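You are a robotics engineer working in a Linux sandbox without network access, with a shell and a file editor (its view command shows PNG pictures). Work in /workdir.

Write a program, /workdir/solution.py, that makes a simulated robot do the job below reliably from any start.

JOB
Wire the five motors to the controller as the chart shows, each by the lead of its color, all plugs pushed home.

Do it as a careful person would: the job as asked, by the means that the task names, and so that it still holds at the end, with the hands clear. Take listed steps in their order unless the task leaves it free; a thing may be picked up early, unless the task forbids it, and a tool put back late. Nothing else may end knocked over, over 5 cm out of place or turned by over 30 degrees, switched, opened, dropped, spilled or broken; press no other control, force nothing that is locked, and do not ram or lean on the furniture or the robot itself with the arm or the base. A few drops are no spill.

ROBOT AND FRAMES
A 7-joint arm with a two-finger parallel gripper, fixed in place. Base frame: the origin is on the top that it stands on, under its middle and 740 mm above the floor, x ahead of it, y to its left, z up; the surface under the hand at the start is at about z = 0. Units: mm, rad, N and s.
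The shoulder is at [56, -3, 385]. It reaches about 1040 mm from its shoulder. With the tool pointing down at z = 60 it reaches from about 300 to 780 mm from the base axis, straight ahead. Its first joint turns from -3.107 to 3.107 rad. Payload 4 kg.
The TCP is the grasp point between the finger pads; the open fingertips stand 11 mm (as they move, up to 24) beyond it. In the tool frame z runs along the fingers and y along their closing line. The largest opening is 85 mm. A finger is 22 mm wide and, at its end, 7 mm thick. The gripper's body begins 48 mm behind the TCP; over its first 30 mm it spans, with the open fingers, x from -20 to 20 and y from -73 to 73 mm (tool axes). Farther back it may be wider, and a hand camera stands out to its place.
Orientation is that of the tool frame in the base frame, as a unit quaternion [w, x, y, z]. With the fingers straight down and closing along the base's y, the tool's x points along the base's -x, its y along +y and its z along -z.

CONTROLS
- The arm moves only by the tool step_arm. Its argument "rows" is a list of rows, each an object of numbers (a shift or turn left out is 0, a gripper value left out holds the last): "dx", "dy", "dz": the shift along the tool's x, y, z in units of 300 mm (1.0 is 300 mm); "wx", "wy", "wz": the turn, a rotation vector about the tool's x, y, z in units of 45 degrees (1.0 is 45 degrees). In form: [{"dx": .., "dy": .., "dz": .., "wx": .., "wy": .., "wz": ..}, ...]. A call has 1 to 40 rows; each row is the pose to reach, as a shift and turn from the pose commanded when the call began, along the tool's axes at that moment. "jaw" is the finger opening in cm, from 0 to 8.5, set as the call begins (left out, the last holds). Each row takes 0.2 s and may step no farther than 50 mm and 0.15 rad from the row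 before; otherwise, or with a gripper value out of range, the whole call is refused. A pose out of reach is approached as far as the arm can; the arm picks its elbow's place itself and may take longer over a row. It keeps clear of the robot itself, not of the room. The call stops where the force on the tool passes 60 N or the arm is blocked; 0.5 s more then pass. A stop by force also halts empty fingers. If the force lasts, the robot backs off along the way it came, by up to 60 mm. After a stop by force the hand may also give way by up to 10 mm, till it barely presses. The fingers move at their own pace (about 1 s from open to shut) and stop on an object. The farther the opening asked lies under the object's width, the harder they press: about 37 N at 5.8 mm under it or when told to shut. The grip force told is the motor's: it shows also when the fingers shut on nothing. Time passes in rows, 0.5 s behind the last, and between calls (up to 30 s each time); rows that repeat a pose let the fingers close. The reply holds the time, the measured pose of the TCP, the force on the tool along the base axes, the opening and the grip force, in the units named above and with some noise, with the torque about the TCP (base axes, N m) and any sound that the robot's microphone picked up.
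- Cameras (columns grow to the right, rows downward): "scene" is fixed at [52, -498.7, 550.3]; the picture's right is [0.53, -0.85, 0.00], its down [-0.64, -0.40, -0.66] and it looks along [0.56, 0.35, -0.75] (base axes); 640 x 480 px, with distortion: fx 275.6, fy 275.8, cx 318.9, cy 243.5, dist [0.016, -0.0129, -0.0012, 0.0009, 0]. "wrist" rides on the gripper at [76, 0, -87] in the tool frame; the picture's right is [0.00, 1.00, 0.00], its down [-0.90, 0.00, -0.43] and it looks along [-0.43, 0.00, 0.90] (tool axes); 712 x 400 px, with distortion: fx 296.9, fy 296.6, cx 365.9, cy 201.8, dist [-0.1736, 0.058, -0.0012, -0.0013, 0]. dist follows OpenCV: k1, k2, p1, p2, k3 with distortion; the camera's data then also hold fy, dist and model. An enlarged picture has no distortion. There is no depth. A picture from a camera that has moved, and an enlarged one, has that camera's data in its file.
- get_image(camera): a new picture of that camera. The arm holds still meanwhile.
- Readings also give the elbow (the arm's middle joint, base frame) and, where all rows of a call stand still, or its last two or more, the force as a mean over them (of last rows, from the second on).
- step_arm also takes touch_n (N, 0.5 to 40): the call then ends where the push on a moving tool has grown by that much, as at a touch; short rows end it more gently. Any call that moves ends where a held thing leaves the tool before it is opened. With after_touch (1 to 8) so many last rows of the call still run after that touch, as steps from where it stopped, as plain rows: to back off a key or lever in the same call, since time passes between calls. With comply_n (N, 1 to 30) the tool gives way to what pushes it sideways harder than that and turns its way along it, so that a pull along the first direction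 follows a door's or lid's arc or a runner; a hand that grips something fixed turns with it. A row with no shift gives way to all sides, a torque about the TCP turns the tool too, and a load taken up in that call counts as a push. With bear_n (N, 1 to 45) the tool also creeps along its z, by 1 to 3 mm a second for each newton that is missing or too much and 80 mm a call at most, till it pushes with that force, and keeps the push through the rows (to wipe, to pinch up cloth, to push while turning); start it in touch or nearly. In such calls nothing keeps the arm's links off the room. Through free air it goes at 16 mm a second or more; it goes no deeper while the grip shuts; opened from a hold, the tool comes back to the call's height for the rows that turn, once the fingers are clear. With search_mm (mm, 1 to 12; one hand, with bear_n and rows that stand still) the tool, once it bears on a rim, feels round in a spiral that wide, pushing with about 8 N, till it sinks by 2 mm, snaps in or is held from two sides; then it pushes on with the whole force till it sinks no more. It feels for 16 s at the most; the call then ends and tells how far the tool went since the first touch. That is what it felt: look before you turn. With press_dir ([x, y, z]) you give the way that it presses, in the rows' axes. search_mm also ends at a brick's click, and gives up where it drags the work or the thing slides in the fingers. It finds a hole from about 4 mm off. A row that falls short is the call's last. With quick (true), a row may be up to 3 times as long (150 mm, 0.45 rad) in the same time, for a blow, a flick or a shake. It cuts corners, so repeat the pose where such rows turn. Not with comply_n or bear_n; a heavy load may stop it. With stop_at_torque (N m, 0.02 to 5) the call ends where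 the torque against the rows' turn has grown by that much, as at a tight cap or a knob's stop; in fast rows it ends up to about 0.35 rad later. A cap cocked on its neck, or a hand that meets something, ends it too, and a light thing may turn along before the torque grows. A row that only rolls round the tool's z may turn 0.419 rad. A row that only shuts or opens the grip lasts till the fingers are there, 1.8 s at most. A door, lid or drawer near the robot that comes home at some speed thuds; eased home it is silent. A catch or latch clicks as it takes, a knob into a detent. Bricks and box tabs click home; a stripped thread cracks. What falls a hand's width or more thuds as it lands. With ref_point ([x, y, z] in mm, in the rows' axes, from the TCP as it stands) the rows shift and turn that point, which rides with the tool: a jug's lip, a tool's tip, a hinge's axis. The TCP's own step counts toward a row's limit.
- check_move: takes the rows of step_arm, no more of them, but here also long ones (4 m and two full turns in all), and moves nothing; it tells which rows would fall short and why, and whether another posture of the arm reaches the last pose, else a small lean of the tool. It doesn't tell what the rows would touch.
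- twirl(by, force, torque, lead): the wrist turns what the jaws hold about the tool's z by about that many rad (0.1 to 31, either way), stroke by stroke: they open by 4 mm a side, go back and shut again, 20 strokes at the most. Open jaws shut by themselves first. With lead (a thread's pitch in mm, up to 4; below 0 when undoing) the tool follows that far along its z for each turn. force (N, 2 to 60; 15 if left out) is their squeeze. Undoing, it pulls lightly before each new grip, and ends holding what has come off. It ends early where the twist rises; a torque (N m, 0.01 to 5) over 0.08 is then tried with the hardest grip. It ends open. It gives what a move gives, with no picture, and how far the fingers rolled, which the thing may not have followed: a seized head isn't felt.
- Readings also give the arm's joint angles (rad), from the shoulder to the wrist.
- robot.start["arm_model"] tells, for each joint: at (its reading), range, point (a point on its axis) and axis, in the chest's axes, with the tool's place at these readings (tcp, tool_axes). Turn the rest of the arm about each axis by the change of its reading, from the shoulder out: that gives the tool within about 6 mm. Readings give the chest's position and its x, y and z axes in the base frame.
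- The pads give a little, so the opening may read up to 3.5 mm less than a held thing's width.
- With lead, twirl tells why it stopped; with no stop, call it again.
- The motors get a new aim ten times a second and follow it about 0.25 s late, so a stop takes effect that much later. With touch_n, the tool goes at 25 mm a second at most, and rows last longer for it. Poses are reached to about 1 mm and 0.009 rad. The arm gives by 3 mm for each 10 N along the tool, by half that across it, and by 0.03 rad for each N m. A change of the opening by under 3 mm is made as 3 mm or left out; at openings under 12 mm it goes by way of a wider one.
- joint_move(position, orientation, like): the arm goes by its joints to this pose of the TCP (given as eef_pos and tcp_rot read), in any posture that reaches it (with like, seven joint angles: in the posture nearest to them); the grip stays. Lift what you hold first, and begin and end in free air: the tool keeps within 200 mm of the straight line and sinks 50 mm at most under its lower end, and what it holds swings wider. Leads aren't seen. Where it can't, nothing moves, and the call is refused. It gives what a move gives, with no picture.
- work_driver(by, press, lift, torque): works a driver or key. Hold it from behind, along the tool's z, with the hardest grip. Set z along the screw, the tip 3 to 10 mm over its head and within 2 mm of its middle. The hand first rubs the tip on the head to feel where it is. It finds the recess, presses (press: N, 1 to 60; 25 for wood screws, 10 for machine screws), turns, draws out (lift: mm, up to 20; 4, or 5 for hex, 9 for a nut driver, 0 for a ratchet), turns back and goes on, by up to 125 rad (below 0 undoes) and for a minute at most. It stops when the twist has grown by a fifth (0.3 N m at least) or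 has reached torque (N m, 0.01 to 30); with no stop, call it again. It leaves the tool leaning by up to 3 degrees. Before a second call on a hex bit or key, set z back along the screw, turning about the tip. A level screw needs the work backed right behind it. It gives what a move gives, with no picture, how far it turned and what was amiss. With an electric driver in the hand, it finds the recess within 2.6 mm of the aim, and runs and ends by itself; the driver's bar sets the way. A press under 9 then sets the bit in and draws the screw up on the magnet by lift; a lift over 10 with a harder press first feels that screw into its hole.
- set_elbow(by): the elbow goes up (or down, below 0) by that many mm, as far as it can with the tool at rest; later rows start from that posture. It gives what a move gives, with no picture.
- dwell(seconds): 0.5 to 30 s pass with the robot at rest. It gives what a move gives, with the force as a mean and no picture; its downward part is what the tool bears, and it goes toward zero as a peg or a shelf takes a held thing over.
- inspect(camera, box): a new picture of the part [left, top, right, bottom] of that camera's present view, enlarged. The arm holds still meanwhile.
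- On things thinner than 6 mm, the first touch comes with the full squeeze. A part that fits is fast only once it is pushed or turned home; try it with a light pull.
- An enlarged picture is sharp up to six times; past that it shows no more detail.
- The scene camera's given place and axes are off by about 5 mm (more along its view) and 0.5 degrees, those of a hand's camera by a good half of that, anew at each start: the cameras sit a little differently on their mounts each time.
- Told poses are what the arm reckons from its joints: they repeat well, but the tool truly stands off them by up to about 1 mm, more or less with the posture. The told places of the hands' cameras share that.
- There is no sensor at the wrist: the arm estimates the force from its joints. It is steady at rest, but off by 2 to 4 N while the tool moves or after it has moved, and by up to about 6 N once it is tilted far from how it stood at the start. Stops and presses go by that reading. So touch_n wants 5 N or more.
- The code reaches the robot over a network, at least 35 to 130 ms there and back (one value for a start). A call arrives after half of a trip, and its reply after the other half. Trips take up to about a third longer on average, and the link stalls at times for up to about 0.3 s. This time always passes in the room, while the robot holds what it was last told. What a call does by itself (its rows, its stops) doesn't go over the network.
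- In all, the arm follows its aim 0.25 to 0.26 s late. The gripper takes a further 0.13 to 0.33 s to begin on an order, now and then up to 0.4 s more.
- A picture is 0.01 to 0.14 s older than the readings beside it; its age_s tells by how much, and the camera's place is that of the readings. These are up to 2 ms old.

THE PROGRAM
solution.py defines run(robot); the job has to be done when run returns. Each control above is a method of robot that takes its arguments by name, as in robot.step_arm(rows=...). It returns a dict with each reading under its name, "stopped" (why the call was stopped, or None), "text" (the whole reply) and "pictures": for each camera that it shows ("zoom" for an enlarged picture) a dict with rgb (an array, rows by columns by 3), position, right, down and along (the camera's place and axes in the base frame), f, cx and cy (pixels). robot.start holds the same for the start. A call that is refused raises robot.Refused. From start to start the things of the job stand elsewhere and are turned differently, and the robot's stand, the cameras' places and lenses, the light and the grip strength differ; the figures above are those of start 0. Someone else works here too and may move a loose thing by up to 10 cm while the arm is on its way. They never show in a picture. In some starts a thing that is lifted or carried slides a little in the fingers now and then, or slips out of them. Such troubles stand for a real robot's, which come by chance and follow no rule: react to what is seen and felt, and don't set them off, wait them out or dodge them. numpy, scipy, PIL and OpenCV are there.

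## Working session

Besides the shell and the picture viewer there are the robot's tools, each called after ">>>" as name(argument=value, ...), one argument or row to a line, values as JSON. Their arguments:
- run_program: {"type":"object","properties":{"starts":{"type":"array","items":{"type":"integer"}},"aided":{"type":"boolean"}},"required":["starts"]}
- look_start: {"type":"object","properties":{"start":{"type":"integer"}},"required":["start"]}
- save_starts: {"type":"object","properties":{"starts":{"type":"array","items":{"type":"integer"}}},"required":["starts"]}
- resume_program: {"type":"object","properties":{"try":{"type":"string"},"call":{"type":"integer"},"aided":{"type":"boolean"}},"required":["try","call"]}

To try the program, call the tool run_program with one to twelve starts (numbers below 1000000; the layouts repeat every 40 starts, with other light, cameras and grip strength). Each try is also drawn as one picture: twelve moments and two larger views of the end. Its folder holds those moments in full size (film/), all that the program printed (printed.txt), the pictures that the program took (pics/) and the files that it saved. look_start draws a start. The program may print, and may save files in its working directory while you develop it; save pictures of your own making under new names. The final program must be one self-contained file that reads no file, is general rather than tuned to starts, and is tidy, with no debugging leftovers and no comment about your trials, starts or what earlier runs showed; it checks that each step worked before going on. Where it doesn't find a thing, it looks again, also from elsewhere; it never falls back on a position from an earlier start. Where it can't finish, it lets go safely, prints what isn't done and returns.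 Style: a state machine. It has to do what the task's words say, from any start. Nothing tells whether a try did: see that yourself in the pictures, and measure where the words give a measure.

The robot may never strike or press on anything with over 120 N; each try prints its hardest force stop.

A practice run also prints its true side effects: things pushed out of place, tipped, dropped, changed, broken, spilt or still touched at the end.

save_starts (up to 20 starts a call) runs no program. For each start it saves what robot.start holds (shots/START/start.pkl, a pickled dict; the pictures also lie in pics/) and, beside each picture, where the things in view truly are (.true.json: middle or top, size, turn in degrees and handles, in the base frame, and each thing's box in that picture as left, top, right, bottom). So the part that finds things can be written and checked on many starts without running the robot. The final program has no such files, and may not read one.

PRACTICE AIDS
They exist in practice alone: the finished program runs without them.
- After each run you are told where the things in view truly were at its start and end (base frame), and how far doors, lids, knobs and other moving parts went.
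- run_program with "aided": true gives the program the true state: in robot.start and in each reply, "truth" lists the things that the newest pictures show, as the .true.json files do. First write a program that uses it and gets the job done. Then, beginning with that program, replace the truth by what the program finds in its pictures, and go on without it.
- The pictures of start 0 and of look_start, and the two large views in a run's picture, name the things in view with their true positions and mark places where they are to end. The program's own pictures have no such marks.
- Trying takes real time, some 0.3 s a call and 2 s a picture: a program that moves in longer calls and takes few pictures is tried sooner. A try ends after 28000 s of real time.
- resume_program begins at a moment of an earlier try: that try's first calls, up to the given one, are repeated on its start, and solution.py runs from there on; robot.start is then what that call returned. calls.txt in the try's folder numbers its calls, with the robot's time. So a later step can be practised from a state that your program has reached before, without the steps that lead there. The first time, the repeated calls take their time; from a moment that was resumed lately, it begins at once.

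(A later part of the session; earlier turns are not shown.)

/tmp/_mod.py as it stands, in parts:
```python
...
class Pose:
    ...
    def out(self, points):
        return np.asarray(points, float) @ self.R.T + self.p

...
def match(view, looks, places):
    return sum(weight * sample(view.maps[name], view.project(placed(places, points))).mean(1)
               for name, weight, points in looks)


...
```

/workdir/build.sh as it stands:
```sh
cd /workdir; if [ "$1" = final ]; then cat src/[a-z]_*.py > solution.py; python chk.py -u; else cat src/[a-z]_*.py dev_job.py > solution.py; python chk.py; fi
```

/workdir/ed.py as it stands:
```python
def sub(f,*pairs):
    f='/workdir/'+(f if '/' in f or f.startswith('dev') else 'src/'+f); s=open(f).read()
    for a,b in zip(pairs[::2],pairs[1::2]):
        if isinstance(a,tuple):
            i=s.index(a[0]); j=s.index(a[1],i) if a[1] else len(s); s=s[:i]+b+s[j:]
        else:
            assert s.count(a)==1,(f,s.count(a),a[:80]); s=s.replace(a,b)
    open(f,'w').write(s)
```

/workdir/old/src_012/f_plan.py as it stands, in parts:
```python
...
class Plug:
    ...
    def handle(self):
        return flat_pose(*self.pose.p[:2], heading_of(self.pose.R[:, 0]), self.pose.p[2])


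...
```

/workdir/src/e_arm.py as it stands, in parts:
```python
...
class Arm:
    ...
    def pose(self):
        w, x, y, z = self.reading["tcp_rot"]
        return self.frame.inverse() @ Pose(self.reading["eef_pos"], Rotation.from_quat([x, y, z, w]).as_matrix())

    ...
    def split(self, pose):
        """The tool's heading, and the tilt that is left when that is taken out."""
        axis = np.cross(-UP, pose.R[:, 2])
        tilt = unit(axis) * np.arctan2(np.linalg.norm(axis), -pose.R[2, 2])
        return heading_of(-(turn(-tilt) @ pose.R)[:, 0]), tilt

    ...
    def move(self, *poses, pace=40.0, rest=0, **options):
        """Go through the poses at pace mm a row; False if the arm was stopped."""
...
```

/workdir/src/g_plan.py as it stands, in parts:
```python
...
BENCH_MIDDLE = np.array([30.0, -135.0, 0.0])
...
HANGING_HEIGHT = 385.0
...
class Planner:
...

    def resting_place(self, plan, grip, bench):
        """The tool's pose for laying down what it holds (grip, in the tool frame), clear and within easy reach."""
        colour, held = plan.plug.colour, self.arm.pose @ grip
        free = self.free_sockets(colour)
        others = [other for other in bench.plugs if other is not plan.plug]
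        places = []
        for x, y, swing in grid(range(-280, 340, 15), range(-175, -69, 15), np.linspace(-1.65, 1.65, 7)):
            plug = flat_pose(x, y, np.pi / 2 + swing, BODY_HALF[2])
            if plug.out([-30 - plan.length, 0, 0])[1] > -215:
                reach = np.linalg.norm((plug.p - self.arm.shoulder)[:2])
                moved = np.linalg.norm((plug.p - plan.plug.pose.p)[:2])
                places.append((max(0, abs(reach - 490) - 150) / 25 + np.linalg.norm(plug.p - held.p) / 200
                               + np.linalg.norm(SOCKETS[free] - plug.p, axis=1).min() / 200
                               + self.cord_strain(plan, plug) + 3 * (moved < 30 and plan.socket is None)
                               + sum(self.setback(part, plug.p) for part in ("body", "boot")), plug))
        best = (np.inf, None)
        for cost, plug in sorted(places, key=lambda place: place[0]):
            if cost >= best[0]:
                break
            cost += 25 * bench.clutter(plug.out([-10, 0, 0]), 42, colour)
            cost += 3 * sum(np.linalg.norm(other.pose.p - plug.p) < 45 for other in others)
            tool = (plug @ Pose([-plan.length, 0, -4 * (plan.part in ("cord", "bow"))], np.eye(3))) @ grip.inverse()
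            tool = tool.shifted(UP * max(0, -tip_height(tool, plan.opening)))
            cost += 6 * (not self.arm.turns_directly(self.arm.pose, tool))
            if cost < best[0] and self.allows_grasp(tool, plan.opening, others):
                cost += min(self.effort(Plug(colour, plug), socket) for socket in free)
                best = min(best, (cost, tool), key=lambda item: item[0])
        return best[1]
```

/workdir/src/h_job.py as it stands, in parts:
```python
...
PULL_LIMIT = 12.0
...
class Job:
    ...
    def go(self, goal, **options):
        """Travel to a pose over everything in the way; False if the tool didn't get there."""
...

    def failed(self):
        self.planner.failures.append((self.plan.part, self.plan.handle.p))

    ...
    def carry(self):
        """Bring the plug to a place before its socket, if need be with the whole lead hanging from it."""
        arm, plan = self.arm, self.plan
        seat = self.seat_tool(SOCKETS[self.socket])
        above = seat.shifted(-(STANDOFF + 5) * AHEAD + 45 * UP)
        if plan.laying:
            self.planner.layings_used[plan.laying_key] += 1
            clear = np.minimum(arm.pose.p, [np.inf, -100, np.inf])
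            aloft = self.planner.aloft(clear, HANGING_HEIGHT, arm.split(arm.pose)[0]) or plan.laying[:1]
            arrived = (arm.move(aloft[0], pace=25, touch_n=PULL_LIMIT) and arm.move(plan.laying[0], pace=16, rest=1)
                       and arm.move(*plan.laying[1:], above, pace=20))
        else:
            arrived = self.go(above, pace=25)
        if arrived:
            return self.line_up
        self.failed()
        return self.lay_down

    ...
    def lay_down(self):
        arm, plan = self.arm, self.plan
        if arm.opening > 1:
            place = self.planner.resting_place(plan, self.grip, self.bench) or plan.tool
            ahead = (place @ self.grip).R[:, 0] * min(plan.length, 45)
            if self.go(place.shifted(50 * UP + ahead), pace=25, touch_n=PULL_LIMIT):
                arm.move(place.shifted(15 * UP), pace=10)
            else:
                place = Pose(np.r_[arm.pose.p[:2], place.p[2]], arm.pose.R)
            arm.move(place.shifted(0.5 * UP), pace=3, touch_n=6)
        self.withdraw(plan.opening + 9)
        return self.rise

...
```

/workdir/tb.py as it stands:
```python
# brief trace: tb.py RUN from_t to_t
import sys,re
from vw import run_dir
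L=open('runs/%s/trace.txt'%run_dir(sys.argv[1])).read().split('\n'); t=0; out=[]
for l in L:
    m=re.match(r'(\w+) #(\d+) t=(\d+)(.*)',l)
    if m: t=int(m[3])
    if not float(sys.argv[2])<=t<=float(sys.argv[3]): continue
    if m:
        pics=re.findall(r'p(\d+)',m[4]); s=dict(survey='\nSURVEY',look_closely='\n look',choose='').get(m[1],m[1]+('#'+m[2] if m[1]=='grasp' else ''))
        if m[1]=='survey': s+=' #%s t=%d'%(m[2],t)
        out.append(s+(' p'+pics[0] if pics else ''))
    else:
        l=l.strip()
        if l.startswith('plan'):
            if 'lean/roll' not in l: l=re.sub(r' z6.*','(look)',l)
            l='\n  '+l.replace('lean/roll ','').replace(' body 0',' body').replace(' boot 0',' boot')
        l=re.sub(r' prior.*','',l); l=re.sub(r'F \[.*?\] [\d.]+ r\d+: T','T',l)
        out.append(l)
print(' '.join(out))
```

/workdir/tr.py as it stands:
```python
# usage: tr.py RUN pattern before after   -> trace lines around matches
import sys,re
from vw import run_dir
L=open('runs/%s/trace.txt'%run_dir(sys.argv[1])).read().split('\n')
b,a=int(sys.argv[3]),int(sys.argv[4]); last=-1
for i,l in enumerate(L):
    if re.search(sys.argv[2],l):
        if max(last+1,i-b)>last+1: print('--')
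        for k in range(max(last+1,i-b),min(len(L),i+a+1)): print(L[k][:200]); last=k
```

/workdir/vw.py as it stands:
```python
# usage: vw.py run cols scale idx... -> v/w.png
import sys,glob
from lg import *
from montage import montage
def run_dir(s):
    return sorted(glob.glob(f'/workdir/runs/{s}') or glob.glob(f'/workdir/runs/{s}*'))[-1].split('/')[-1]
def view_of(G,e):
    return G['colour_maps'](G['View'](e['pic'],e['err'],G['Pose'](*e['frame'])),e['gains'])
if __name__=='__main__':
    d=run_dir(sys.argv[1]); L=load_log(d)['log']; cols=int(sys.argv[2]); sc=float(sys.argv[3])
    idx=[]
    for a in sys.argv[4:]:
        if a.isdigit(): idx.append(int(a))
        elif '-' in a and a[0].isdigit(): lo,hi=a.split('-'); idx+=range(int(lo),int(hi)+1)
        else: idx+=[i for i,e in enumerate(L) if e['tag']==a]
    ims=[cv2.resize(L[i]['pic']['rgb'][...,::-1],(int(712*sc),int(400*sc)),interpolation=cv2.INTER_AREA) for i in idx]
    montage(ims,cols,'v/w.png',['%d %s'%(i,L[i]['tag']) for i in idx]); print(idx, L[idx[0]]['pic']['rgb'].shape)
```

View /workdir/v/w.png

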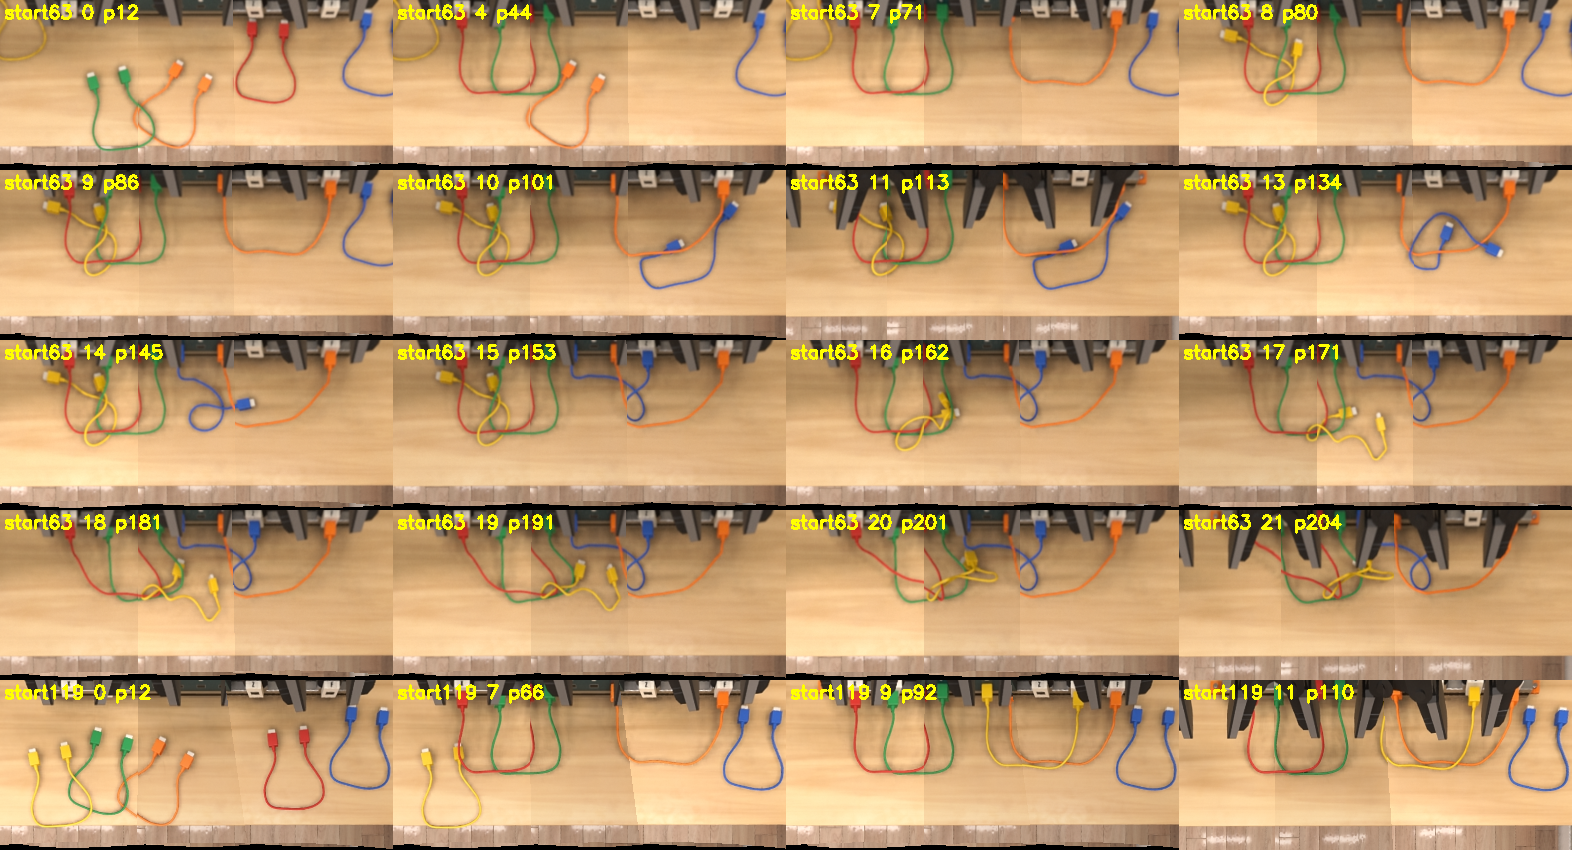

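```bash
cd /workdir && cp -r src old/src_044 && python - <<'EOF'
from ed import sub
sub('g_plan.py',
'''    def resting_place(self, plan, grip, bench):''',
'''    def laying_toward(self, tool, handle):
        """Poses from which a hanging lead is laid out along the bench, up to where its handle is to rest."""
        trailing = handle.out([-200, 0, 0])[0] - handle.p[0]
        x = min(handle.p[0] + np.array([-210, 210]),
                key=lambda x: abs(x - handle.p[0] - trailing) + 4 * max(0, abs(x - BENCH_MIDDLE[0]) - 170))
        poses = [self.aloft([x, BENCH_MIDDLE[1]], height, self.arm.split(tool)[0]) for height in (HANGING_HEIGHT, 300)]
        return tuple(itertools.chain(*poses)) if all(poses) else ()

    def resting_place(self, plan, grip, bench):''')
sub('h_job.py',
'''    def failed(self):''','''    def hoist(self, laying):
        """Lift a whole lead clear of the others, and take it through the poses from which it is laid down."""
        arm = self.arm
        clear = np.minimum(arm.pose.p, [np.inf, -100, np.inf])
        aloft = self.planner.aloft(clear, HANGING_HEIGHT, arm.split(arm.pose)[0]) or laying
        return (arm.move(aloft[0], pace=25, touch_n=PULL_LIMIT) and arm.move(laying[0], pace=16, rest=1)
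                and arm.move(*laying[1:], pace=20))

    def failed(self):''',
('''            clear = np.minimum(arm.pose.p, [np.inf, -100, np.inf])
            aloft = self.planner.aloft(clear, HANGING_HEIGHT, arm.split(arm.pose)[0]) or plan.laying[:1]''','''        else:
            arrived = self.go(above'''),
'''            arrived = self.hoist(plan.laying + (above,))
''',
'''            ahead = (place @ self.grip).R[:, 0] * min(plan.length, 45)
''','''            ahead = (place @ self.grip).R[:, 0] * min(plan.length, 45)
            # dragged along the bench, a loose lead would slip under the wired ones
            if plan.socket is None and self.seated and plan.plug.colour not in self.seated.values():
                laying = self.planner.laying_toward(place, place @ self.grip)
                if laying:
                    self.hoist(laying)
''')
EOF
sh build.sh; grep -n "def carry" -A16 src/h_job.py
```

```text
ok 2054 lines
321:    def carry(self):
322-        """Bring the plug to a place before its socket, if need be with the whole lead hanging from it."""
323-        arm, plan = self.arm, self.plan
324-        seat = self.seat_tool(SOCKETS[self.socket])
325-        above = seat.shifted(-(STANDOFF + 5) * AHEAD + 45 * UP)
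326-        if plan.laying:
327-            self.planner.layings_used[plan.laying_key] += 1
328-            arrived = self.hoist(plan.laying + (above,))
329-        else:
330-            arrived = self.go(above, pace=25)
331-        if arrived:
332-            return self.line_up
333-        self.failed()
334-        return self.lay_down
335-
336-    def line_up(self):
337-        """Find the plug and the socket's mouth in one picture, from where the nose shows against the bench."""
```

>>> run_program(
  starts=[63,103,72,119,42,127,47,76],
)

```text
start 63: the program ran to its end; ended at 1135 s after 582 calls; force stops 0; side effects: none; picture: runs/045_start63/film.png
truly, at the start (base frame, mm): red motor lead middle [730.0, 1.0, 3.0]; red plug middle [705.0, 91.0, 6.0], turned -3.0 degrees; red plug middle [765.0, 88.0, 6.0], turned -3.0 degrees; green motor lead middle [459.0, -90.0, 4.0]; green plug middle [404.0, -11.0, 6.0], turned 16.0 degrees; green plug middle [464.0, 1.0, 6.0], turned 16.0 degrees; blue motor lead middle [937.0, 15.0, 3.0]; blue plug middle [921.0, 107.0, 6.0], turned -8.0 degrees; blue plug middle [980.0, 99.0, 6.0], turned -8.0 degrees; yellow motor lead middle [266.0, 91.0, 3.0]; yellow plug middle [223.0, 163.0, 6.0], turned 31.0 degrees; yellow plug middle [274.0, 194.0, 6.0], turned 31.0 degrees; orange motor lead middle [544.0, -78.0, 3.0]; orange plug middle [560.0, 13.0, 6.0], turned -31.0 degrees; orange plug middle [614.0, -14.0, 6.0], turned -28.0 degrees; wiring chart middle [635.0, 374.0, 133.0], turned 0.0 degrees
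truly, at the end (base frame, mm): red motor lead middle [429.0, 10.0, 17.0]; red plug middle [360.0, 91.0, 34.0], turned 1.0 degrees; red plug middle [494.0, 102.0, 34.0], turned 0.0 degrees; green motor lead middle [481.0, 10.0, 15.0]; green plug middle [425.0, 91.0, 34.0], turned 1.0 degrees; green plug middle [532.0, 102.0, 34.0], turned -1.0 degrees; blue motor lead middle [641.0, 9.0, 26.0]; blue plug middle [715.0, 91.0, 35.0], turned 180.0 degrees; blue plug middle [570.0, 102.0, 34.0], turned -180.0 degrees; yellow motor lead middle [675.0, 15.0, 18.0]; yellow plug middle [608.0, 102.0, 34.0], turned 0.0 degrees; yellow plug middle [780.0, 91.0, 34.0], turned 0.0 degrees; orange motor lead middle [744.0, 16.0, 18.0]; orange plug middle [647.0, 102.0, 34.0], turned 1.0 degrees; orange plug middle [845.0, 91.0, 34.0], turned -2.0 degrees; wiring chart middle [635.0, 374.0, 133.0], turned 0.0 degrees
g6 g1 r5^ rC r0 o9b^!lin o4++v o9b!lif o9b o4 yM y3^ y8 bC b2 b7 | seated 10 snapped 10 gaps 0.0..1.3 cpu 131 elbow 255 J4 short 0

start 103: the program ran to its end; ended at 840 s after 455 calls; force stops 0; side effects: none; picture: runs/045_start103/film.png
truly, at the start (base frame, mm): red motor lead middle [730.0, 1.0, 3.0]; red plug middle [705.0, 91.0, 6.0], turned -3.0 degrees; red plug middle [765.0, 88.0, 6.0], turned -3.0 degrees; green motor lead middle [459.0, -90.0, 4.0]; green plug middle [404.0, -11.0, 6.0], turned 16.0 degrees; green plug middle [464.0, 1.0, 6.0], turned 16.0 degrees; blue motor lead middle [937.0, 15.0, 3.0]; blue plug middle [921.0, 107.0, 6.0], turned -8.0 degrees; blue plug middle [980.0, 99.0, 6.0], turned -8.0 degrees; yellow motor lead middle [266.0, 91.0, 3.0]; yellow plug middle [223.0, 163.0, 6.0], turned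 31.0 degrees; yellow plug middle [274.0, 194.0, 6.0], turned 31.0 degrees; orange motor lead middle [544.0, -78.0, 3.0]; orange plug middle [560.0, 13.0, 6.0], turned -31.0 degrees; orange plug middle [614.0, -14.0, 6.0], turned -28.0 degrees; wiring chart middle [635.0, 374.0, 133.0], turned 0.0 degrees
truly, at the end (base frame, mm): red motor lead middle [427.0, 10.0, 17.0]; red plug middle [360.0, 91.0, 34.0], turned 0.0 degrees; red plug middle [494.0, 102.0, 34.0], turned 0.0 degrees; green motor lead middle [479.0, 10.0, 15.0]; green plug middle [425.0, 91.0, 34.0], turned 1.0 degrees; green plug middle [532.0, 102.0, 34.0], turned -1.0 degrees; blue motor lead middle [634.0, 10.0, 24.0]; blue plug middle [715.0, 91.0, 34.0], turned -180.0 degrees; blue plug middle [570.0, 102.0, 33.0], turned -179.0 degrees; yellow motor lead middle [676.0, 14.0, 17.0]; yellow plug middle [608.0, 102.0, 34.0], turned 0.0 degrees; yellow plug middle [780.0, 91.0, 34.0], turned -2.0 degrees; orange motor lead middle [744.0, 17.0, 14.0]; orange plug middle [646.0, 102.0, 34.0], turned 0.0 degrees; orange plug middle [845.0, 91.0, 34.0], turned -1.0 degrees; wiring chart middle [635.0, 374.0, 133.0], turned 0.0 degrees
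g6 g1 r0^ r5 o9b^ o4 yM y8b y3 bC b2 b7!lif b7 | seated 10 snapped 10 gaps 0.3..1.0 cpu 80 elbow 302 J4 short 0

start 72: the program ran to its end; ended at 762 s after 406 calls; force stops 0; side effects: none; picture: runs/045_start72/film.png
truly, at the start (base frame, mm): red motor lead middle [689.0, -283.0, 3.0]; red plug middle [703.0, -190.0, 6.0], turned -27.0 degrees; red plug middle [756.0, -217.0, 6.0], turned -27.0 degrees; green motor lead middle [451.0, -300.0, 3.0]; green plug middle [429.0, -208.0, 6.0], turned -5.0 degrees; green plug middle [488.0, -214.0, 6.0], turned -5.0 degrees; blue motor lead middle [846.0, -230.0, 3.0]; blue plug middle [834.0, -137.0, 6.0], turned -11.0 degrees; blue plug middle [893.0, -149.0, 6.0], turned -11.0 degrees; yellow motor lead middle [329.0, -293.0, 3.0]; yellow plug middle [295.0, -206.0, 6.0], turned 2.0 degrees; yellow plug middle [355.0, -203.0, 6.0], turned 3.0 degrees; orange motor lead middle [559.0, -223.0, 3.0]; orange plug middle [553.0, -129.0, 6.0], turned -15.0 degrees; orange plug middle [611.0, -144.0, 6.0], turned -15.0 degrees
truly, at the end (base frame, mm): red motor lead middle [429.0, -190.0, 17.0]; red plug middle [361.0, -109.0, 33.0], turned 1.0 degrees; red plug middle [494.0, -98.0, 34.0], turned 0.0 degrees; green motor lead middle [480.0, -191.0, 16.0]; green plug middle [425.0, -109.0, 34.0], turned 0.0 degrees; green plug middle [532.0, -98.0, 34.0], turned -1.0 degrees; blue motor lead middle [640.0, -188.0, 17.0]; blue plug middle [570.0, -98.0, 34.0], turned 0.0 degrees; blue plug middle [715.0, -109.0, 34.0], turned 0.0 degrees; yellow motor lead middle [690.0, -186.0, 15.0]; yellow plug middle [608.0, -98.0, 34.0], turned 1.0 degrees; yellow plug middle [780.0, -109.0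, 35.0], turned -1.0 degrees; orange motor lead middle [742.0, -183.0, 14.0]; orange plug middle [646.0, -98.0, 33.0], turned 1.0 degrees; orange plug middle [845.0, -109.0, 35.0], turned -1.0 degrees; wiring chart middle [573.0, 146.0, 133.0], turned -10.0 degrees
g6 g1 r5^ r0++ o9b^ o4 y3^ y8b bC b7^ b2 | seated 10 snapped 10 gaps 0.4..1.2 cpu 77 elbow 387 J1 short 0

start 119: the program ran to its end; ended at 887 s after 470 calls; force stops 0; side effects: none; picture: runs/045_start119/film.png
truly, at the start (base frame, mm): red motor lead middle [783.0, -253.0, 3.0]; red plug middle [743.0, -168.0, 6.0], turned 6.0 degrees; red plug middle [803.0, -162.0, 6.0], turned 6.0 degrees; green motor lead middle [417.0, -257.0, 4.0]; green plug middle [410.0, -164.0, 6.0], turned -14.0 degrees; green plug middle [468.0, -177.0, 6.0], turned -15.0 degrees; blue motor lead middle [912.0, -212.0, 3.0]; blue plug middle [892.0, -120.0, 6.0], turned -7.0 degrees; blue plug middle [951.0, -127.0, 6.0], turned -7.0 degrees; yellow motor lead middle [342.0, -284.0, 4.0]; yellow plug middle [293.0, -204.0, 6.0], turned 12.0 degrees; yellow plug middle [353.0, -191.0, 6.0], turned 12.0 degrees; orange motor lead middle [513.0, -274.0, 3.0]; orange plug middle [527.0, -181.0, 6.0], turned -27.0 degrees; orange plug middle [581.0, -208.0, 6.0], turned -28.0 degrees
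truly, at the end (base frame, mm): red motor lead middle [430.0, -190.0, 17.0]; red plug middle [360.0, -109.0, 34.0], turned 1.0 degrees; red plug middle [494.0, -98.0, 34.0], turned 0.0 degrees; green motor lead middle [480.0, -190.0, 15.0]; green plug middle [425.0, -109.0, 34.0], turned 0.0 degrees; green plug middle [532.0, -98.0, 34.0], turned -1.0 degrees; blue motor lead middle [641.0, -190.0, 18.0]; blue plug middle [715.0, -109.0, 34.0], turned 180.0 degrees; blue plug middle [570.0, -98.0, 34.0], turned -180.0 degrees; yellow motor lead middle [690.0, -186.0, 14.0]; yellow plug middle [608.0, -98.0, 34.0], turned 1.0 degrees; yellow plug middle [779.0, -109.0, 34.0], turned -2.0 degrees; orange motor lead middle [740.0, -183.0, 14.0]; orange plug middle [646.0, -98.0, 34.0], turned 1.0 degrees; orange plug middle [844.0, -109.0, 34.0], turned -4.0 degrees; wiring chart middle [675.0, 113.0, 133.0], turned -2.0 degrees
o4^ oB oM o9b g6 g1 r5^ r0 y3^ y8b bH b7^ b2 | seated 10 snapped 10 gaps 0.6..1.2 cpu 95 elbow 338 J1 short 0

start 42: the program ran to its end; ended at 819 s after 415 calls; force stops 0; side effects: none; picture: runs/045_start42/film.png
truly, at the start (base frame, mm): red motor lead middle [550.0, 343.0, 4.0]; red plug middle [488.0, 412.0, 6.0], turned 24.0 degrees; red plug middle [542.0, 437.0, 6.0], turned 23.0 degrees; green motor lead middle [399.0, 124.0, 3.0]; green plug middle [345.0, 200.0, 6.0], turned 16.0 degrees; green plug middle [403.0, 218.0, 6.0], turned 16.0 degrees; blue motor lead middle [676.0, 455.0, 3.0]; blue plug middle [608.0, 519.0, 6.0], turned 28.0 degrees; blue plug middle [661.0, 547.0, 6.0], turned 28.0 degrees; yellow motor lead middle [359.0, 53.0, 4.0]; yellow plug middle [279.0, 104.0, 6.0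], turned 39.0 degrees; yellow plug middle [327.0, 140.0, 6.0], turned 39.0 degrees; orange motor lead middle [510.0, 292.0, 3.0]; orange plug middle [420.0, 311.0, 6.0], turned 59.0 degrees; orange plug middle [447.0, 363.0, 7.0], turned 58.0 degrees; wiring chart middle [311.0, 536.0, 133.0], turned 36.0 degrees
truly, at the end (base frame, mm): red motor lead middle [367.0, 170.0, 17.0]; red plug middle [261.0, 178.0, 34.0], turned 45.0 degrees; red plug middle [347.0, 280.0, 34.0], turned 44.0 degrees; green motor lead middle [404.0, 206.0, 15.0]; green plug middle [307.0, 224.0, 34.0], turned 45.0 degrees; green plug middle [374.0, 307.0, 34.0], turned 44.0 degrees; blue motor lead middle [514.0, 319.0, 14.0]; blue plug middle [401.0, 334.0, 34.0], turned 45.0 degrees; blue plug middle [511.0, 429.0, 34.0], turned 45.0 degrees; yellow motor lead middle [545.0, 356.0, 18.0]; yellow plug middle [428.0, 361.0, 34.0], turned 46.0 degrees; yellow plug middle [557.0, 475.0, 34.0], turned 44.0 degrees; orange motor lead middle [585.0, 396.0, 17.0]; orange plug middle [455.0, 388.0, 34.0], turned 45.0 degrees; orange plug middle [603.0, 521.0, 34.0], turned 45.0 degrees; wiring chart middle [311.0, 536.0, 133.0], turned 36.0 degrees
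g6 g1 r5^ rB! r0 oC b2^ b7 y3^ y8 o9b^ o4 | seated 10 snapped 10 gaps 0.5..0.9 cpu 93 elbow 415 J3 short 0

start 127: the program ran to its end; ended at 678 s after 373 calls; force stops 0; side effects: none; picture: runs/045_start127/film.png
truly, at the start (base frame, mm): red motor lead middle [669.0, -238.0, 4.0]; red plug middle [676.0, -145.0, 6.0], turned -23.0 degrees; red plug middle [732.0, -167.0, 7.0], turned -23.0 degrees; green motor lead middle [450.0, -249.0, 3.0]; green plug middle [399.0, -171.0, 6.0], turned 14.0 degrees; green plug middle [456.0, -156.0, 6.0], turned 15.0 degrees; blue motor lead middle [700.0, -161.0, 3.0]; blue plug middle [714.0, -68.0, 6.0], turned -27.0 degrees; blue plug middle [768.0, -96.0, 6.0], turned -27.0 degrees; yellow motor lead middle [245.0, -173.0, 3.0]; yellow plug middle [245.0, -79.0, 6.0], turned -18.0 degrees; yellow plug middle [302.0, -98.0, 6.0], turned -18.0 degrees; orange motor lead middle [521.0, -148.0, 3.0]; orange plug middle [454.0, -81.0, 6.0], turned 28.0 degrees; orange plug middle [508.0, -55.0, 6.0], turned 26.0 degrees
truly, at the end (base frame, mm): red motor lead middle [377.0, -140.0, 17.0]; red plug middle [310.0, -59.0, 34.0], turned 0.0 degrees; red plug middle [444.0, -48.0, 34.0], turned 0.0 degrees; green motor lead middle [429.0, -140.0, 16.0]; green plug middle [375.0, -59.0, 34.0], turned 0.0 degrees; green plug middle [482.0, -48.0, 34.0], turned -1.0 degrees; blue motor lead middle [588.0, -138.0, 14.0]; blue plug middle [520.0, -48.0, 34.0], turned 0.0 degrees; blue plug middle [665.0, -59.0, 34.0], turned -1.0 degrees; yellow motor lead middle [640.0, -137.0, 17.0]; yellow plug middle [558.0, -48.0, 34.0], turned 0.0 degrees; yellow plug middle [730.0, -59.0, 34.0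], turned 0.0 degrees; orange motor lead middle [695.0, -136.0, 22.0]; orange plug middle [596.0, -48.0, 34.0], turned 1.0 degrees; orange plug middle [794.0, -59.0, 34.0], turned -2.0 degrees; wiring chart middle [523.0, 229.0, 133.0], turned 11.0 degrees
o4^ o9b g6 g1 rB r0 r5 b2^ b7 y3^ y8 | seated 10 snapped 10 gaps 0.2..0.8 cpu 74 elbow 429 J1 short 0

start 47: the program ran to its end; ended at 799 s after 431 calls; force stops 0; side effects: none; picture: runs/045_start47/film.png
truly, at the start (base frame, mm): red motor lead middle [669.0, -238.0, 4.0]; red plug middle [676.0, -145.0, 6.0], turned -23.0 degrees; red plug middle [732.0, -167.0, 7.0], turned -23.0 degrees; green motor lead middle [450.0, -249.0, 3.0]; green plug middle [399.0, -170.0, 6.0], turned 14.0 degrees; green plug middle [456.0, -156.0, 6.0], turned 15.0 degrees; blue motor lead middle [700.0, -161.0, 3.0]; blue plug middle [714.0, -68.0, 6.0], turned -27.0 degrees; blue plug middle [768.0, -96.0, 6.0], turned -27.0 degrees; yellow motor lead middle [245.0, -172.0, 3.0]; yellow plug middle [245.0, -79.0, 6.0], turned -18.0 degrees; yellow plug middle [302.0, -98.0, 6.0], turned -18.0 degrees; orange motor lead middle [522.0, -148.0, 3.0]; orange plug middle [454.0, -81.0, 6.0], turned 28.0 degrees; orange plug middle [508.0, -55.0, 6.0], turned 26.0 degrees
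truly, at the end (base frame, mm): red motor lead middle [377.0, -140.0, 17.0]; red plug middle [310.0, -59.0, 34.0], turned 0.0 degrees; red plug middle [444.0, -48.0, 34.0], turned 0.0 degrees; green motor lead middle [430.0, -140.0, 15.0]; green plug middle [375.0, -59.0, 34.0], turned 1.0 degrees; green plug middle [482.0, -48.0, 34.0], turned 0.0 degrees; blue motor lead middle [591.0, -139.0, 15.0]; blue plug middle [520.0, -48.0, 34.0], turned 1.0 degrees; blue plug middle [665.0, -59.0, 34.0], turned -1.0 degrees; yellow motor lead middle [640.0, -136.0, 15.0]; yellow plug middle [558.0, -48.0, 34.0], turned 1.0 degrees; yellow plug middle [730.0, -59.0, 34.0], turned 0.0 degrees; orange motor lead middle [693.0, -134.0, 17.0]; orange plug middle [596.0, -48.0, 34.0], turned 1.0 degrees; orange plug middle [795.0, -59.0, 33.0], turned -2.0 degrees; wiring chart middle [523.0, 229.0, 133.0], turned 11.0 degrees
o4^ oM oM o9b g6 g1 rB r0 r5 b7^ b2 y3^ y8b | seated 10 snapped 10 gaps 0.4..1.2 cpu 87 elbow 392 J4 short 0

start 76: the program ran to its end; ended at 886 s after 438 calls; force stops 0; side effects: none; picture: runs/045_start76/film.png
truly, at the start (base frame, mm): red motor lead middle [436.0, 5.0, 3.0]; red plug middle [512.0, -51.0, 6.0], turned -145.0 degrees; red plug middle [462.0, -85.0, 6.0], turned -145.0 degrees; green motor lead middle [786.0, 37.0, 3.0]; green plug middle [781.0, -58.0, 6.0], turned 160.0 degrees; green plug middle [726.0, -35.0, 6.0], turned 158.0 degrees; blue motor lead middle [257.0, 85.0, 3.0]; blue plug middle [304.0, 4.0, 6.0], turned -168.0 degrees; blue plug middle [245.0, -8.0, 6.0], turned -168.0 degrees; yellow motor lead middle [886.0, 89.0, 3.0]; yellow plug middle [908.0, -2.0, 6.0], turned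 175.0 degrees; yellow plug middle [849.0, 3.0, 6.0], turned 175.0 degrees; orange motor lead middle [568.0, 31.0, 3.0]; orange plug middle [627.0, -41.0, 6.0], turned -159.0 degrees; orange plug middle [571.0, -62.0, 6.0], turned -159.0 degrees; wiring chart middle [674.0, -355.0, 133.0], turned -171.0 degrees
truly, at the end (base frame, mm): red motor lead middle [771.0, -11.0, 16.0]; red plug middle [840.0, -91.0, 34.0], turned -180.0 degrees; red plug middle [706.0, -102.0, 34.0], turned 180.0 degrees; green motor lead middle [718.0, -10.0, 14.0]; green plug middle [775.0, -91.0, 34.0], turned -179.0 degrees; green plug middle [668.0, -102.0, 34.0], turned 179.0 degrees; blue motor lead middle [560.0, -12.0, 13.0]; blue plug middle [630.0, -102.0, 34.0], turned -179.0 degrees; blue plug middle [485.0, -91.0, 34.0], turned 180.0 degrees; yellow motor lead middle [507.0, -13.0, 17.0]; yellow plug middle [592.0, -102.0, 34.0], turned -180.0 degrees; yellow plug middle [420.0, -91.0, 34.0], turned 180.0 degrees; orange motor lead middle [456.0, -18.0, 14.0]; orange plug middle [554.0, -102.0, 34.0], turned -179.0 degrees; orange plug middle [355.0, -91.0, 34.0], turned 179.0 degrees; wiring chart middle [674.0, -355.0, 133.0], turned -171.0 degrees
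g1^ g6 r0^ rM r5b o9^ o4 b2^ bB b7 yB y8^ y3 | seated 10 snapped 10 gaps 0.4..0.9 cpu 80 elbow 407 J7 short 0
```

```bash
cd /workdir && cat > t_elb.py <<'EOF'
import sys,pickle,numpy as np,re
np.set_printoptions(suppress=True,precision=2,linewidth=170)
for r in sys.argv[1:]:
    L=pickle.load(open(f'runs/{r}/log.pkl','rb')); J=L['J']; p,R=L['log'][-1]['frame']
    E=(J[:,8:11]-p)@R; T=(J[:,11:14]-p)@R
    tr=[(int(m[2]),m[1]) for m in re.finditer(r'^(\w+) #(\d+)',open(f'runs/{r}/trace.txt').read(),re.M)]
    print(r,'shoulder',L['log'][-1]['shoulder'].round())
    for i in np.where(E[:,2]<340)[0][:14]:
        print('  ',int(J[i,0]),[n for k,n in tr if k<J[i,0]][-1],J[i,1:8],'elbow',E[i].round(),'tcp',T[i].round())
EOF
python t_elb.py 045_start63 045_start103 045_start119; python tr.py 045_start63 "sock 4 body" 0 16 | cut -c1-190 | sed -n 1,50p
```

```text
045_start63 shoulder [-509. -116.  385.]
   388 grasp [-1.01  1.78 -1.39  2.3   1.31  1.13  0.93] elbow [-295. -469.  302.] tcp [-320.   -0.   71.]
   389 grasp [-1.    1.78 -1.39  2.3   1.32  1.13  0.93] elbow [-295. -469.  303.] tcp [-319.   -0.   72.]
   390 grasp [-0.97  1.84 -1.32  2.31  1.41  1.09  0.89] elbow [-287. -457.  280.] tcp [-329.   18.   49.]
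   391 grasp [-0.94  1.9  -1.26  2.32  1.52  1.07  0.83] elbow [-280. -444.  255.] tcp [-339.   34.   26.]
   392 grasp [-0.94  1.9  -1.26  2.32  1.52  1.07  0.83] elbow [-281. -445.  255.] tcp [-339.   34.   26.]
   393 lift [-0.93  1.78 -1.4   2.36  1.36  1.08  0.8 ] elbow [-269. -452.  304.] tcp [-335.   27.   82.]
045_start103 shoulder [-510. -114.  385.]
   232 grasp [-0.93  1.72 -1.23  2.34  1.43  0.94  0.84] elbow [-270. -455.  329.] tcp [-330.   20.   49.]
   233 grasp [-0.9   1.78 -1.17  2.34  1.55  0.92  0.77] elbow [-259. -442.  302.] tcp [-339.   35.   25.]
   234 grasp [-0.9   1.78 -1.17  2.34  1.55  0.92  0.77] elbow [-259. -442.  302.] tcp [-339.   35.   26.]
   240 lay_down [-0.88  1.73 -1.4   1.34  0.95  1.09  1.34] elbow [-253. -441.  323.] tcp [ 21. -85.  40.]
   241 lay_down [-0.88  1.76 -1.39  1.32  0.95  1.09  1.37] elbow [-254. -440.  313.] tcp [ 19. -86.  26.]
   242 lay_down [-0.88  1.76 -1.39  1.32  0.95  1.09  1.37] elbow [-254. -440.  313.] tcp [ 19. -86.  26.]
   328 grasp [-0.43  1.7  -1.36  0.54  0.79  0.9   1.1 ] elbow [-135. -299.  335.] tcp [303. -99.  47.]
   329 grasp [-0.34  1.75 -1.38  0.38  0.76  0.92  1.16] elbow [-121. -261.  318.] tcp [318. -83.  25.]
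   330 grasp [-0.34  1.75 -1.38  0.38  0.76  0.92  1.16] elbow [-121. -261.  318.] tcp [318. -81.  25.]
   336 lay_down [-0.64  1.71 -1.36  0.66  0.72  1.38  1.71] elbow [-182. -373.  334.] tcp [ 125. -154.   40.]
   337 lay_down [-0.63  1.73 -1.35  0.63  0.72  1.38  1.75] elbow [-180. -369.  325.] tcp [ 125. -154.   26.]
   338 lay_down [-0.63  1.73 -1.35  0.63  0.72  1.38  1.75] elbow [-180. -369.  325.] tcp [ 125. -154.   26.]
045_start119 shoulder [-509.   86.  385.]
   375 grasp [-0.53  1.7  -0.98  0.34  0.6   0.58  0.63] elbow [-152. -132.  338.] tcp [ 353. -176.   25.]
   376 grasp [-0.52  1.7  -0.98  0.33  0.6   0.59  0.63] elbow [-151. -129.  338.] tcp [ 354. -174.   25.]
--
    plan o[-10 -101]59 z6 p-1 r1 cov0 sock 4 body 0 cost 15.6 end-1 lean/roll [7 -0] tip 0 snag 0.2 reach 480 lay [206 -120] -139
look_closely #181 t=326 p56 p57 p58
    close 0.89 [-9.3 -101.2 5.7]
choose #187 t=336
    plan o[45 -128]61 z6 p0 r0 cov0 sock 9 boot 0 cost 17.2 end1 lean/roll [0 -13] tip -0 snag 0.0 reach 479 lay [75 -149] 20
look_closely #187 t=336 p59 p60 p61
    close 0.93 [45.4 -127.4 4.9]
choose #193 t=345
    plan o[45 -127]61 z6 p0 r0 cov0 sock 9 boot 0 cost 17.2 end1 lean/roll [-0 -13] tip 0 snag 0.0 reach 479 lay [75 -149] 20
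grasp #193 t=345
    #197 [29.1 -148.0 25.1] F [0 0 -1] 14.0 r13: T
    jaw 7.6
lift #199 t=359 p62
    boot [0.0 -1.2] 7.6
carry #201 t=362
line_up #204 t=384 p63
    boot None 6.8
--
    plan o[87 -153]131 z6 p0 r4 cov0 sock 4 body 0 cost 14.5 end-1 lean/roll [10 1] tip -0 snag 0.0 reach 647
look_closely #221 t=417 p67 p68 p69
    close 0.92 [87.0 -152.1 6.2]
choose #227 t=426
    plan o[87 -152]130 z6 p0 r0 cov0 sock 4 body 0 cost 14.3 end-1 lean/roll [9 0] tip 0 snag 0.0 reach 638
grasp #227 t=426
    #231 [91.5 -157.7 24.5] F [1 0 -2] 26.0 r13: T
    jaw 18.0
lift #232 t=438 p70
    held [-5.0 0.3 21.2][-0.0 15.3 -0.6] 0.69 18.0 prior [-4.2 -0.0 20.7][-0.0 8.8 -0.0]
carry #234 t=442
line_up #235 t=444 p71
    held [-4.5 -0.2 20.9][-0.4 14.6 -0.6] 0.69 18.0 prior [-5.0 0.3 21.2][-0.0 15.3 -0.6]
    socket [0.5 0.2 0.4]
push #237 t=446
    press 9N/-8.0 23N/-7.8 28N/-7.8 28N/-7.4 31N/-7.2 26N/-7.2 19N/1.0 -2N/1.8 jaw 18.0
line_up #247 t=463 p72
    held [1.7 -0.5 19.4][-0.4 30.8 -0.4] 1.00 18.0 prior [-4.5 -0.2 20.9][-0.4 14.6 -0.6]
    socket [0.7 0.2 0.4]
push #249 t=464
    press 3N/-1.3 13N/-1.3 25N/-1.5 26N/-1.4 26N/-1.4 26N/-2.6 35N/-1.3 0N/-1.3 jaw 18.0
--
    plan o[118 -93]145 z6 p3 r0 cov0 sock 4 body 0 cost 1.4 lean/roll [12 -0] tip 0 snag 0.0 reach 689
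look_closely #346 t=657 p92 p93 p94
    close 0.86 [117.2 -93.8 7.5]
choose #352 t=667
    plan o[117 -94]147 z7 p7 r2 cov0 sock 4 body 0 cost 1.7 lean/roll [16 0] tip 0 snag 0.0 reach 710
grasp #352 t=667
    #356 [124.3 -99.4 25.1] F [1 4 -1] 26.0 r13: T
    jaw 18.0
lift #357 t=679 p95
```

```bash
cd /workdir && python tb.py 045_start63 425 530 | cut -c1-900; python vw.py 045_start63 3 0.6 70-73 95 96; sed -n '/^def held_plug/,/^def /p' src/d_plug.py | head -40; grep -n "^HELD" src/d_plug.py; grep -h "    held" runs/04[0145]_*/trace.txt | awk '{for(i=1;i<=NF;i++) if($i ~ /^[01]\.[0-9][0-9]$/){print int($i*20)/20; break}}' | sort | uniq -c | tr '\n' ' '
```

```text
 
  plan o[87 -152]130 z6 p0 r0 cov0 sock 4 body cost 14.3 end-1 [9 0] tip 0 snag 0.0 reach 638 grasp#227 #231 [91.5 -157.7 24.5] T jaw 18.0 lift p70 held [-5.0 0.3 21.2][-0.0 15.3 -0.6] 0.69 18.0 carry line_up p71 held [-4.5 -0.2 20.9][-0.4 14.6 -0.6] 0.69 18.0 socket [0.5 0.2 0.4] push press 9N/-8.0 23N/-7.8 28N/-7.8 28N/-7.4 31N/-7.2 26N/-7.2 19N/1.0 -2N/1.8 jaw 18.0 line_up p72 held [1.7 -0.5 19.4][-0.4 30.8 -0.4] 1.00 18.0 socket [0.7 0.2 0.4] push press 3N/-1.3 13N/-1.3 25N/-1.5 26N/-1.4 26N/-1.4 26N/-2.6 35N/-1.3 0N/-1.3 jaw 18.0 line_up p73 held [2.1 -0.4 19.3][-0.3 30.1 -0.3] 1.00 18.0 socket [0.7 0.1 0.5] push press 3N/-1.6 13N/-1.6 25N/-1.6 25N/-1.6 26N/-1.5 26N/-2.6 31N/-1.6 -1N/-1.8 jaw 18.0 lay_down rest [65 -70 9] hd 90 #275 [65.9 -77.1 35.3] T rise
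[70, 71, 72, 73, 95, 96] (398, 712, 3)
def held_plug(view, colour, guess, spread):
    """The pose of the plug between the fingers and the share of its outline found; it may have slid or tipped."""
    pose, found = fit_plug([view], colour, guess, spread)
    if found < 0.68:
        for pitch in (0, -0.2, 0.2):
            _, start = match_plug([view], colour, guess, [Pose(np.zeros(3), turn([0, pitch, 0]))], 12)
            other, share = fit_plug([view], colour, start, SLIPPED)
            if share > found + 0.08:
                pose, found = other, share
    return pose, found


def boot_held_plug(view, colour, guess, tool):
17:HELD = np.array([1.5, 1.2, 0.6, 0.03, 0.03, 0.02, 0.5])
18:HELD_ASKEW = np.array([1.5, 1.2, 1.2, 0.03, 0.08, 0.02, 0.5])
     22 0.65       2 0.7       9 0.75      20 0.8      76 0.85     308 0.9     121 0.95      84 1 
```

View /workdir/v/w.png

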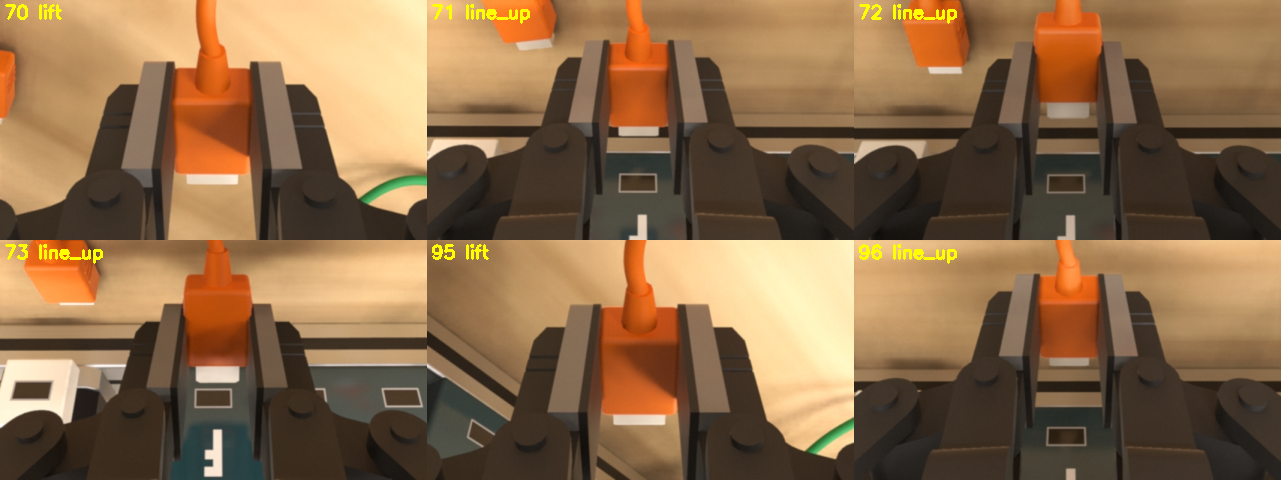

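```bash
cd /workdir && python - <<'EOF'
import glob,re
for f in sorted(glob.glob('runs/0[34][0-9]_*/trace.txt')):
    L=open(f).read().split('\n'); plan=''
    for i,l in enumerate(L):
        if l.startswith('    plan'): plan=l.strip()[5:48]
        m=re.match(r'    held (\[.*?\])\[(.*?)\] ([\d.]+) ([\d.]+) prior (\[.*?\])\[(.*?)\]',l)
        if m and float(m[3])<0.76 and L[i-1].startswith('lift'):
            nxt=[x for x in L[i:i+8] if 'press' in x]
            print(f[5:-10],L[i-1].split()[-1],plan[0],m[1],m[2].split()[1],m[3],m[4],'prior',m[5],m[6].split()[1],('snap' in nxt[0]) if nxt else None)
EOF
sed -n '/^def fit_plug/,/^def match_plug/p;/^def plug_outline/,/^def /p' src/d_plug.py | head -110
```

```text
030_start69 p66 y [-4.0 0.1 22.9] 21.8 0.72 18.1 prior [-3.3 0.0 22.7] 17.0 True
031_start55 p42 r [-5.1 0.3 21.1] 15.4 0.69 18.1 prior [-4.0 0.0 20.6] 8.6 False
031_start57 p99 b [-5.1 0.4 19.9] 14.9 0.69 18.0 prior [-4.3 0.0 19.6] 8.7 False
040_start1027 p42 r [-3.0 -0.8 19.6] 16.4 0.69 17.9 prior [-3.7 0.0 19.5] 8.7 True
040_start127 p54 g [-5.3 0.6 21.1] 15.2 0.69 18.0 prior [-4.3 0.0 20.6] 8.2 False
040_start127 p99 y [-3.5 0.4 21.4] -2.0 0.75 19.2 prior [-6.4 -0.0 21.1] 0.1 None
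041_start120 p67 r [-4.1 0.0 22.9] 20.3 0.69 18.1 prior [-3.4 -0.0 22.7] 17.1 True
041_start47 p89 y [-4.5 -0.9 20.8] -3.7 0.70 19.5 prior [-7.0 -0.0 19.8] -0.2 None
041_start47 p334 r [0.3 -0.4 19.4] 3.4 0.71 19.2 prior [-3.6 0.0 19.2] 8.5 None
044_start167 p97 r [-3.8 -0.7 19.0] 17.6 0.69 18.0 prior [-4.2 -0.0 19.0] 8.7 True
044_start207 p48 g [-4.8 0.1 21.1] 15.3 0.69 18.1 prior [-4.1 -0.0 20.7] 8.6 False
044_start63 p200 y [-4.1 -0.5 22.0] 15.3 0.69 18.4 prior [-3.0 0.0 22.3] 8.7 None
044_start63 p233 y [-2.5 -0.3 26.3] 20.0 0.69 18.0 prior [-1.6 0.0 26.2] 17.6 None
044_start63 p241 y [-3.4 -0.6 25.2] 16.5 0.69 18.4 prior [-2.1 0.0 26.1] 16.9 None
045_start47 p95 b [-3.6 -1.0 23.0] 15.4 0.69 18.0 prior [-3.4 -0.0 22.7] 8.7 True
045_start63 p51 r [-3.9 -0.1 20.5] 16.5 0.69 18.0 prior [-3.4 0.0 21.0] 8.7 True
045_start63 p70 o [-5.0 0.3 21.2] 15.3 0.69 18.0 prior [-4.2 -0.0 20.7] 8.8 False
045_start63 p137 b [-4.4 0.7 19.9] 16.0 0.69 18.0 prior [-4.0 0.0 20.3] 8.2 True
def plug_outline(view, pose, front):
    """Points of the plug's visible outline in its own frame, their outward ways, and which are on the nose."""
    eye = pose.into(view.pose.p)
    scale = view.scale(pose.p)
    flat = {name: view.project(pose.out(core)) for name, (core, _) in PLUG_PARTS.items()}
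    hulls = {name: hull_of(pixels) for name, pixels in flat.items()}
    outline = []
    for name, (core, radius) in PLUG_PARTS.items():
        hiders = set(PLUG_PARTS) - {name} - ({"nose"} if name == "body" and eye[0] < BODY_HALF[0] else set())
        for a, b in zip(core[hulls[name]], core[np.roll(hulls[name], -1)]):
            count = int(np.linalg.norm(b - a) / 1.2)
            way = unit(np.cross(b - a, a - eye))
            way *= np.sign(way @ (a - core.mean(0)))
            for part in (np.arange(count) + 0.5) / max(count, 1):
                point = a + part * (b - a) + radius * way
                pixel = tuple(view.project(pose.out(point)))
                if all(cv2.pointPolygonTest(flat[other][hulls[other]].astype(np.float32), pixel, True)
                       < -(PLUG_PARTS[other][1] + 0.6) * scale for other in hiders):
                    outline.append(np.r_[point, way, name == "nose"])
    outline = np.array([entry for entry in outline if entry[0] < front])
    return outline[:, :3], outline[:, 3:6], outline[:, 6] > 0


def find_edges(view, colour, pixels, normals, on_nose, reach):
def fit_plug(views, colour, guess, spread, front=NOSE_TIP + 1):
    """Fit a plug's pose to the edges near a guess, leaving out its outline ahead of x = front.

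    Returns the pose and the share of the outline that was found."""
    scale = views[0].scale(guess.p)
    noise = 0.07 + 0.25 / scale
    # the pose's change, the outline's swelling by blur, and that of the flanks, which fingers may shade
    change, spread = np.zeros(8), np.r_[spread[:6], 0.2 / scale, spread[6]]

    def moved(change):
        return guess @ Pose(change[:3], turn(change[3:6]))

    def sighting(view, pose, reach):
        points, ways, on_nose = plug_outline(view, pose, front)
        on_flank = (np.abs(ways[:, 1]) > 0.7) & (np.abs(points[:, 0]) < BODY_HALF[0])
        pixels = view.project(pose.out(points))
        normals = unit(view.project(pose.out(points + 0.1 * ways)) - pixels)
        edges, weights = find_edges(view, colour, pixels, normals, on_nose, max(reach * scale, 2.0))
        return (view, points, edges, normals), np.array([weights, on_flank, on_nose])

    def misses(change):
        pose = moved(change)
        gaps = [((view.project(pose.out(points)) - edges) * normals).sum(1) for view, points, edges, normals in sights]
        return np.concatenate(gaps) / scale + change[6] + change[7] * on_flank

    for reach in (2.5, 1.6, 1.0, 0.7, 0.7):
        sights, marks = zip(*(sighting(view, moved(change), reach) for view in views))
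        weights, on_flank, on_nose = np.hstack(marks)
        doubt = noise + spread[7] * on_flank
        for _ in range(4):
            miss = misses(change)
            trust = weights / doubt / np.sqrt(3 + 3 * (miss / (0.25 * (reach - 0.6) + doubt)) ** 2)
            slope = np.column_stack([(misses(change + step) - miss) / 1e-4 for step in np.eye(8) * 1e-4])
            change -= np.linalg.lstsq(np.r_[slope * trust[:, None], np.diag(1 / spread)],
                                      np.r_[miss * trust, change / spread], rcond=None)[0]
    found = weights * (np.abs(misses(change)) < 2 * noise + doubt)
    return moved(change), float(np.average(found, weights=1 - 0.6 * on_flank - 0.3 * on_nose))


def plug_shadows(eye, pose, frame, half):
    """Masks of a plug's coloured parts and its nose, cast from the eye on a frame's plane at 1 mm a pixel."""
    eye = frame.into(eye)
    masks = {}
    for name, (core, radius) in PLUG_PARTS.items():
        points = frame.into(pose.out(core + 0.85 * radius * np.sign(core)))
        cast = (eye + (points - eye) * eye[2] / (eye[2] - points[:, 2:]))[:, :2] + half
        masks[name] = np.zeros((2 * half + 1,) * 2, np.uint8)
        cv2.fillConvexPoly(masks[name], np.round((cast[hull_of(cast)]) * 16).astype(np.int32), 1, shift=4)
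    coloured = cv2.erode(masks["body"], np.ones((2, 2))) | masks["boot"]
    return coloured, masks["nose"] & ~coloured


def plane_map(view, image, frame, half):
    """An image of the view resampled on a frame's plane at 1 mm a pixel."""
    xs, ys = np.meshgrid(*[np.arange(-half, half + 1)] * 2)
    return sample(image, view.project(frame.out(np.stack([xs, ys, 0 * xs], -1))))


def match_plug(views, colour, frame, postures, reach):
```

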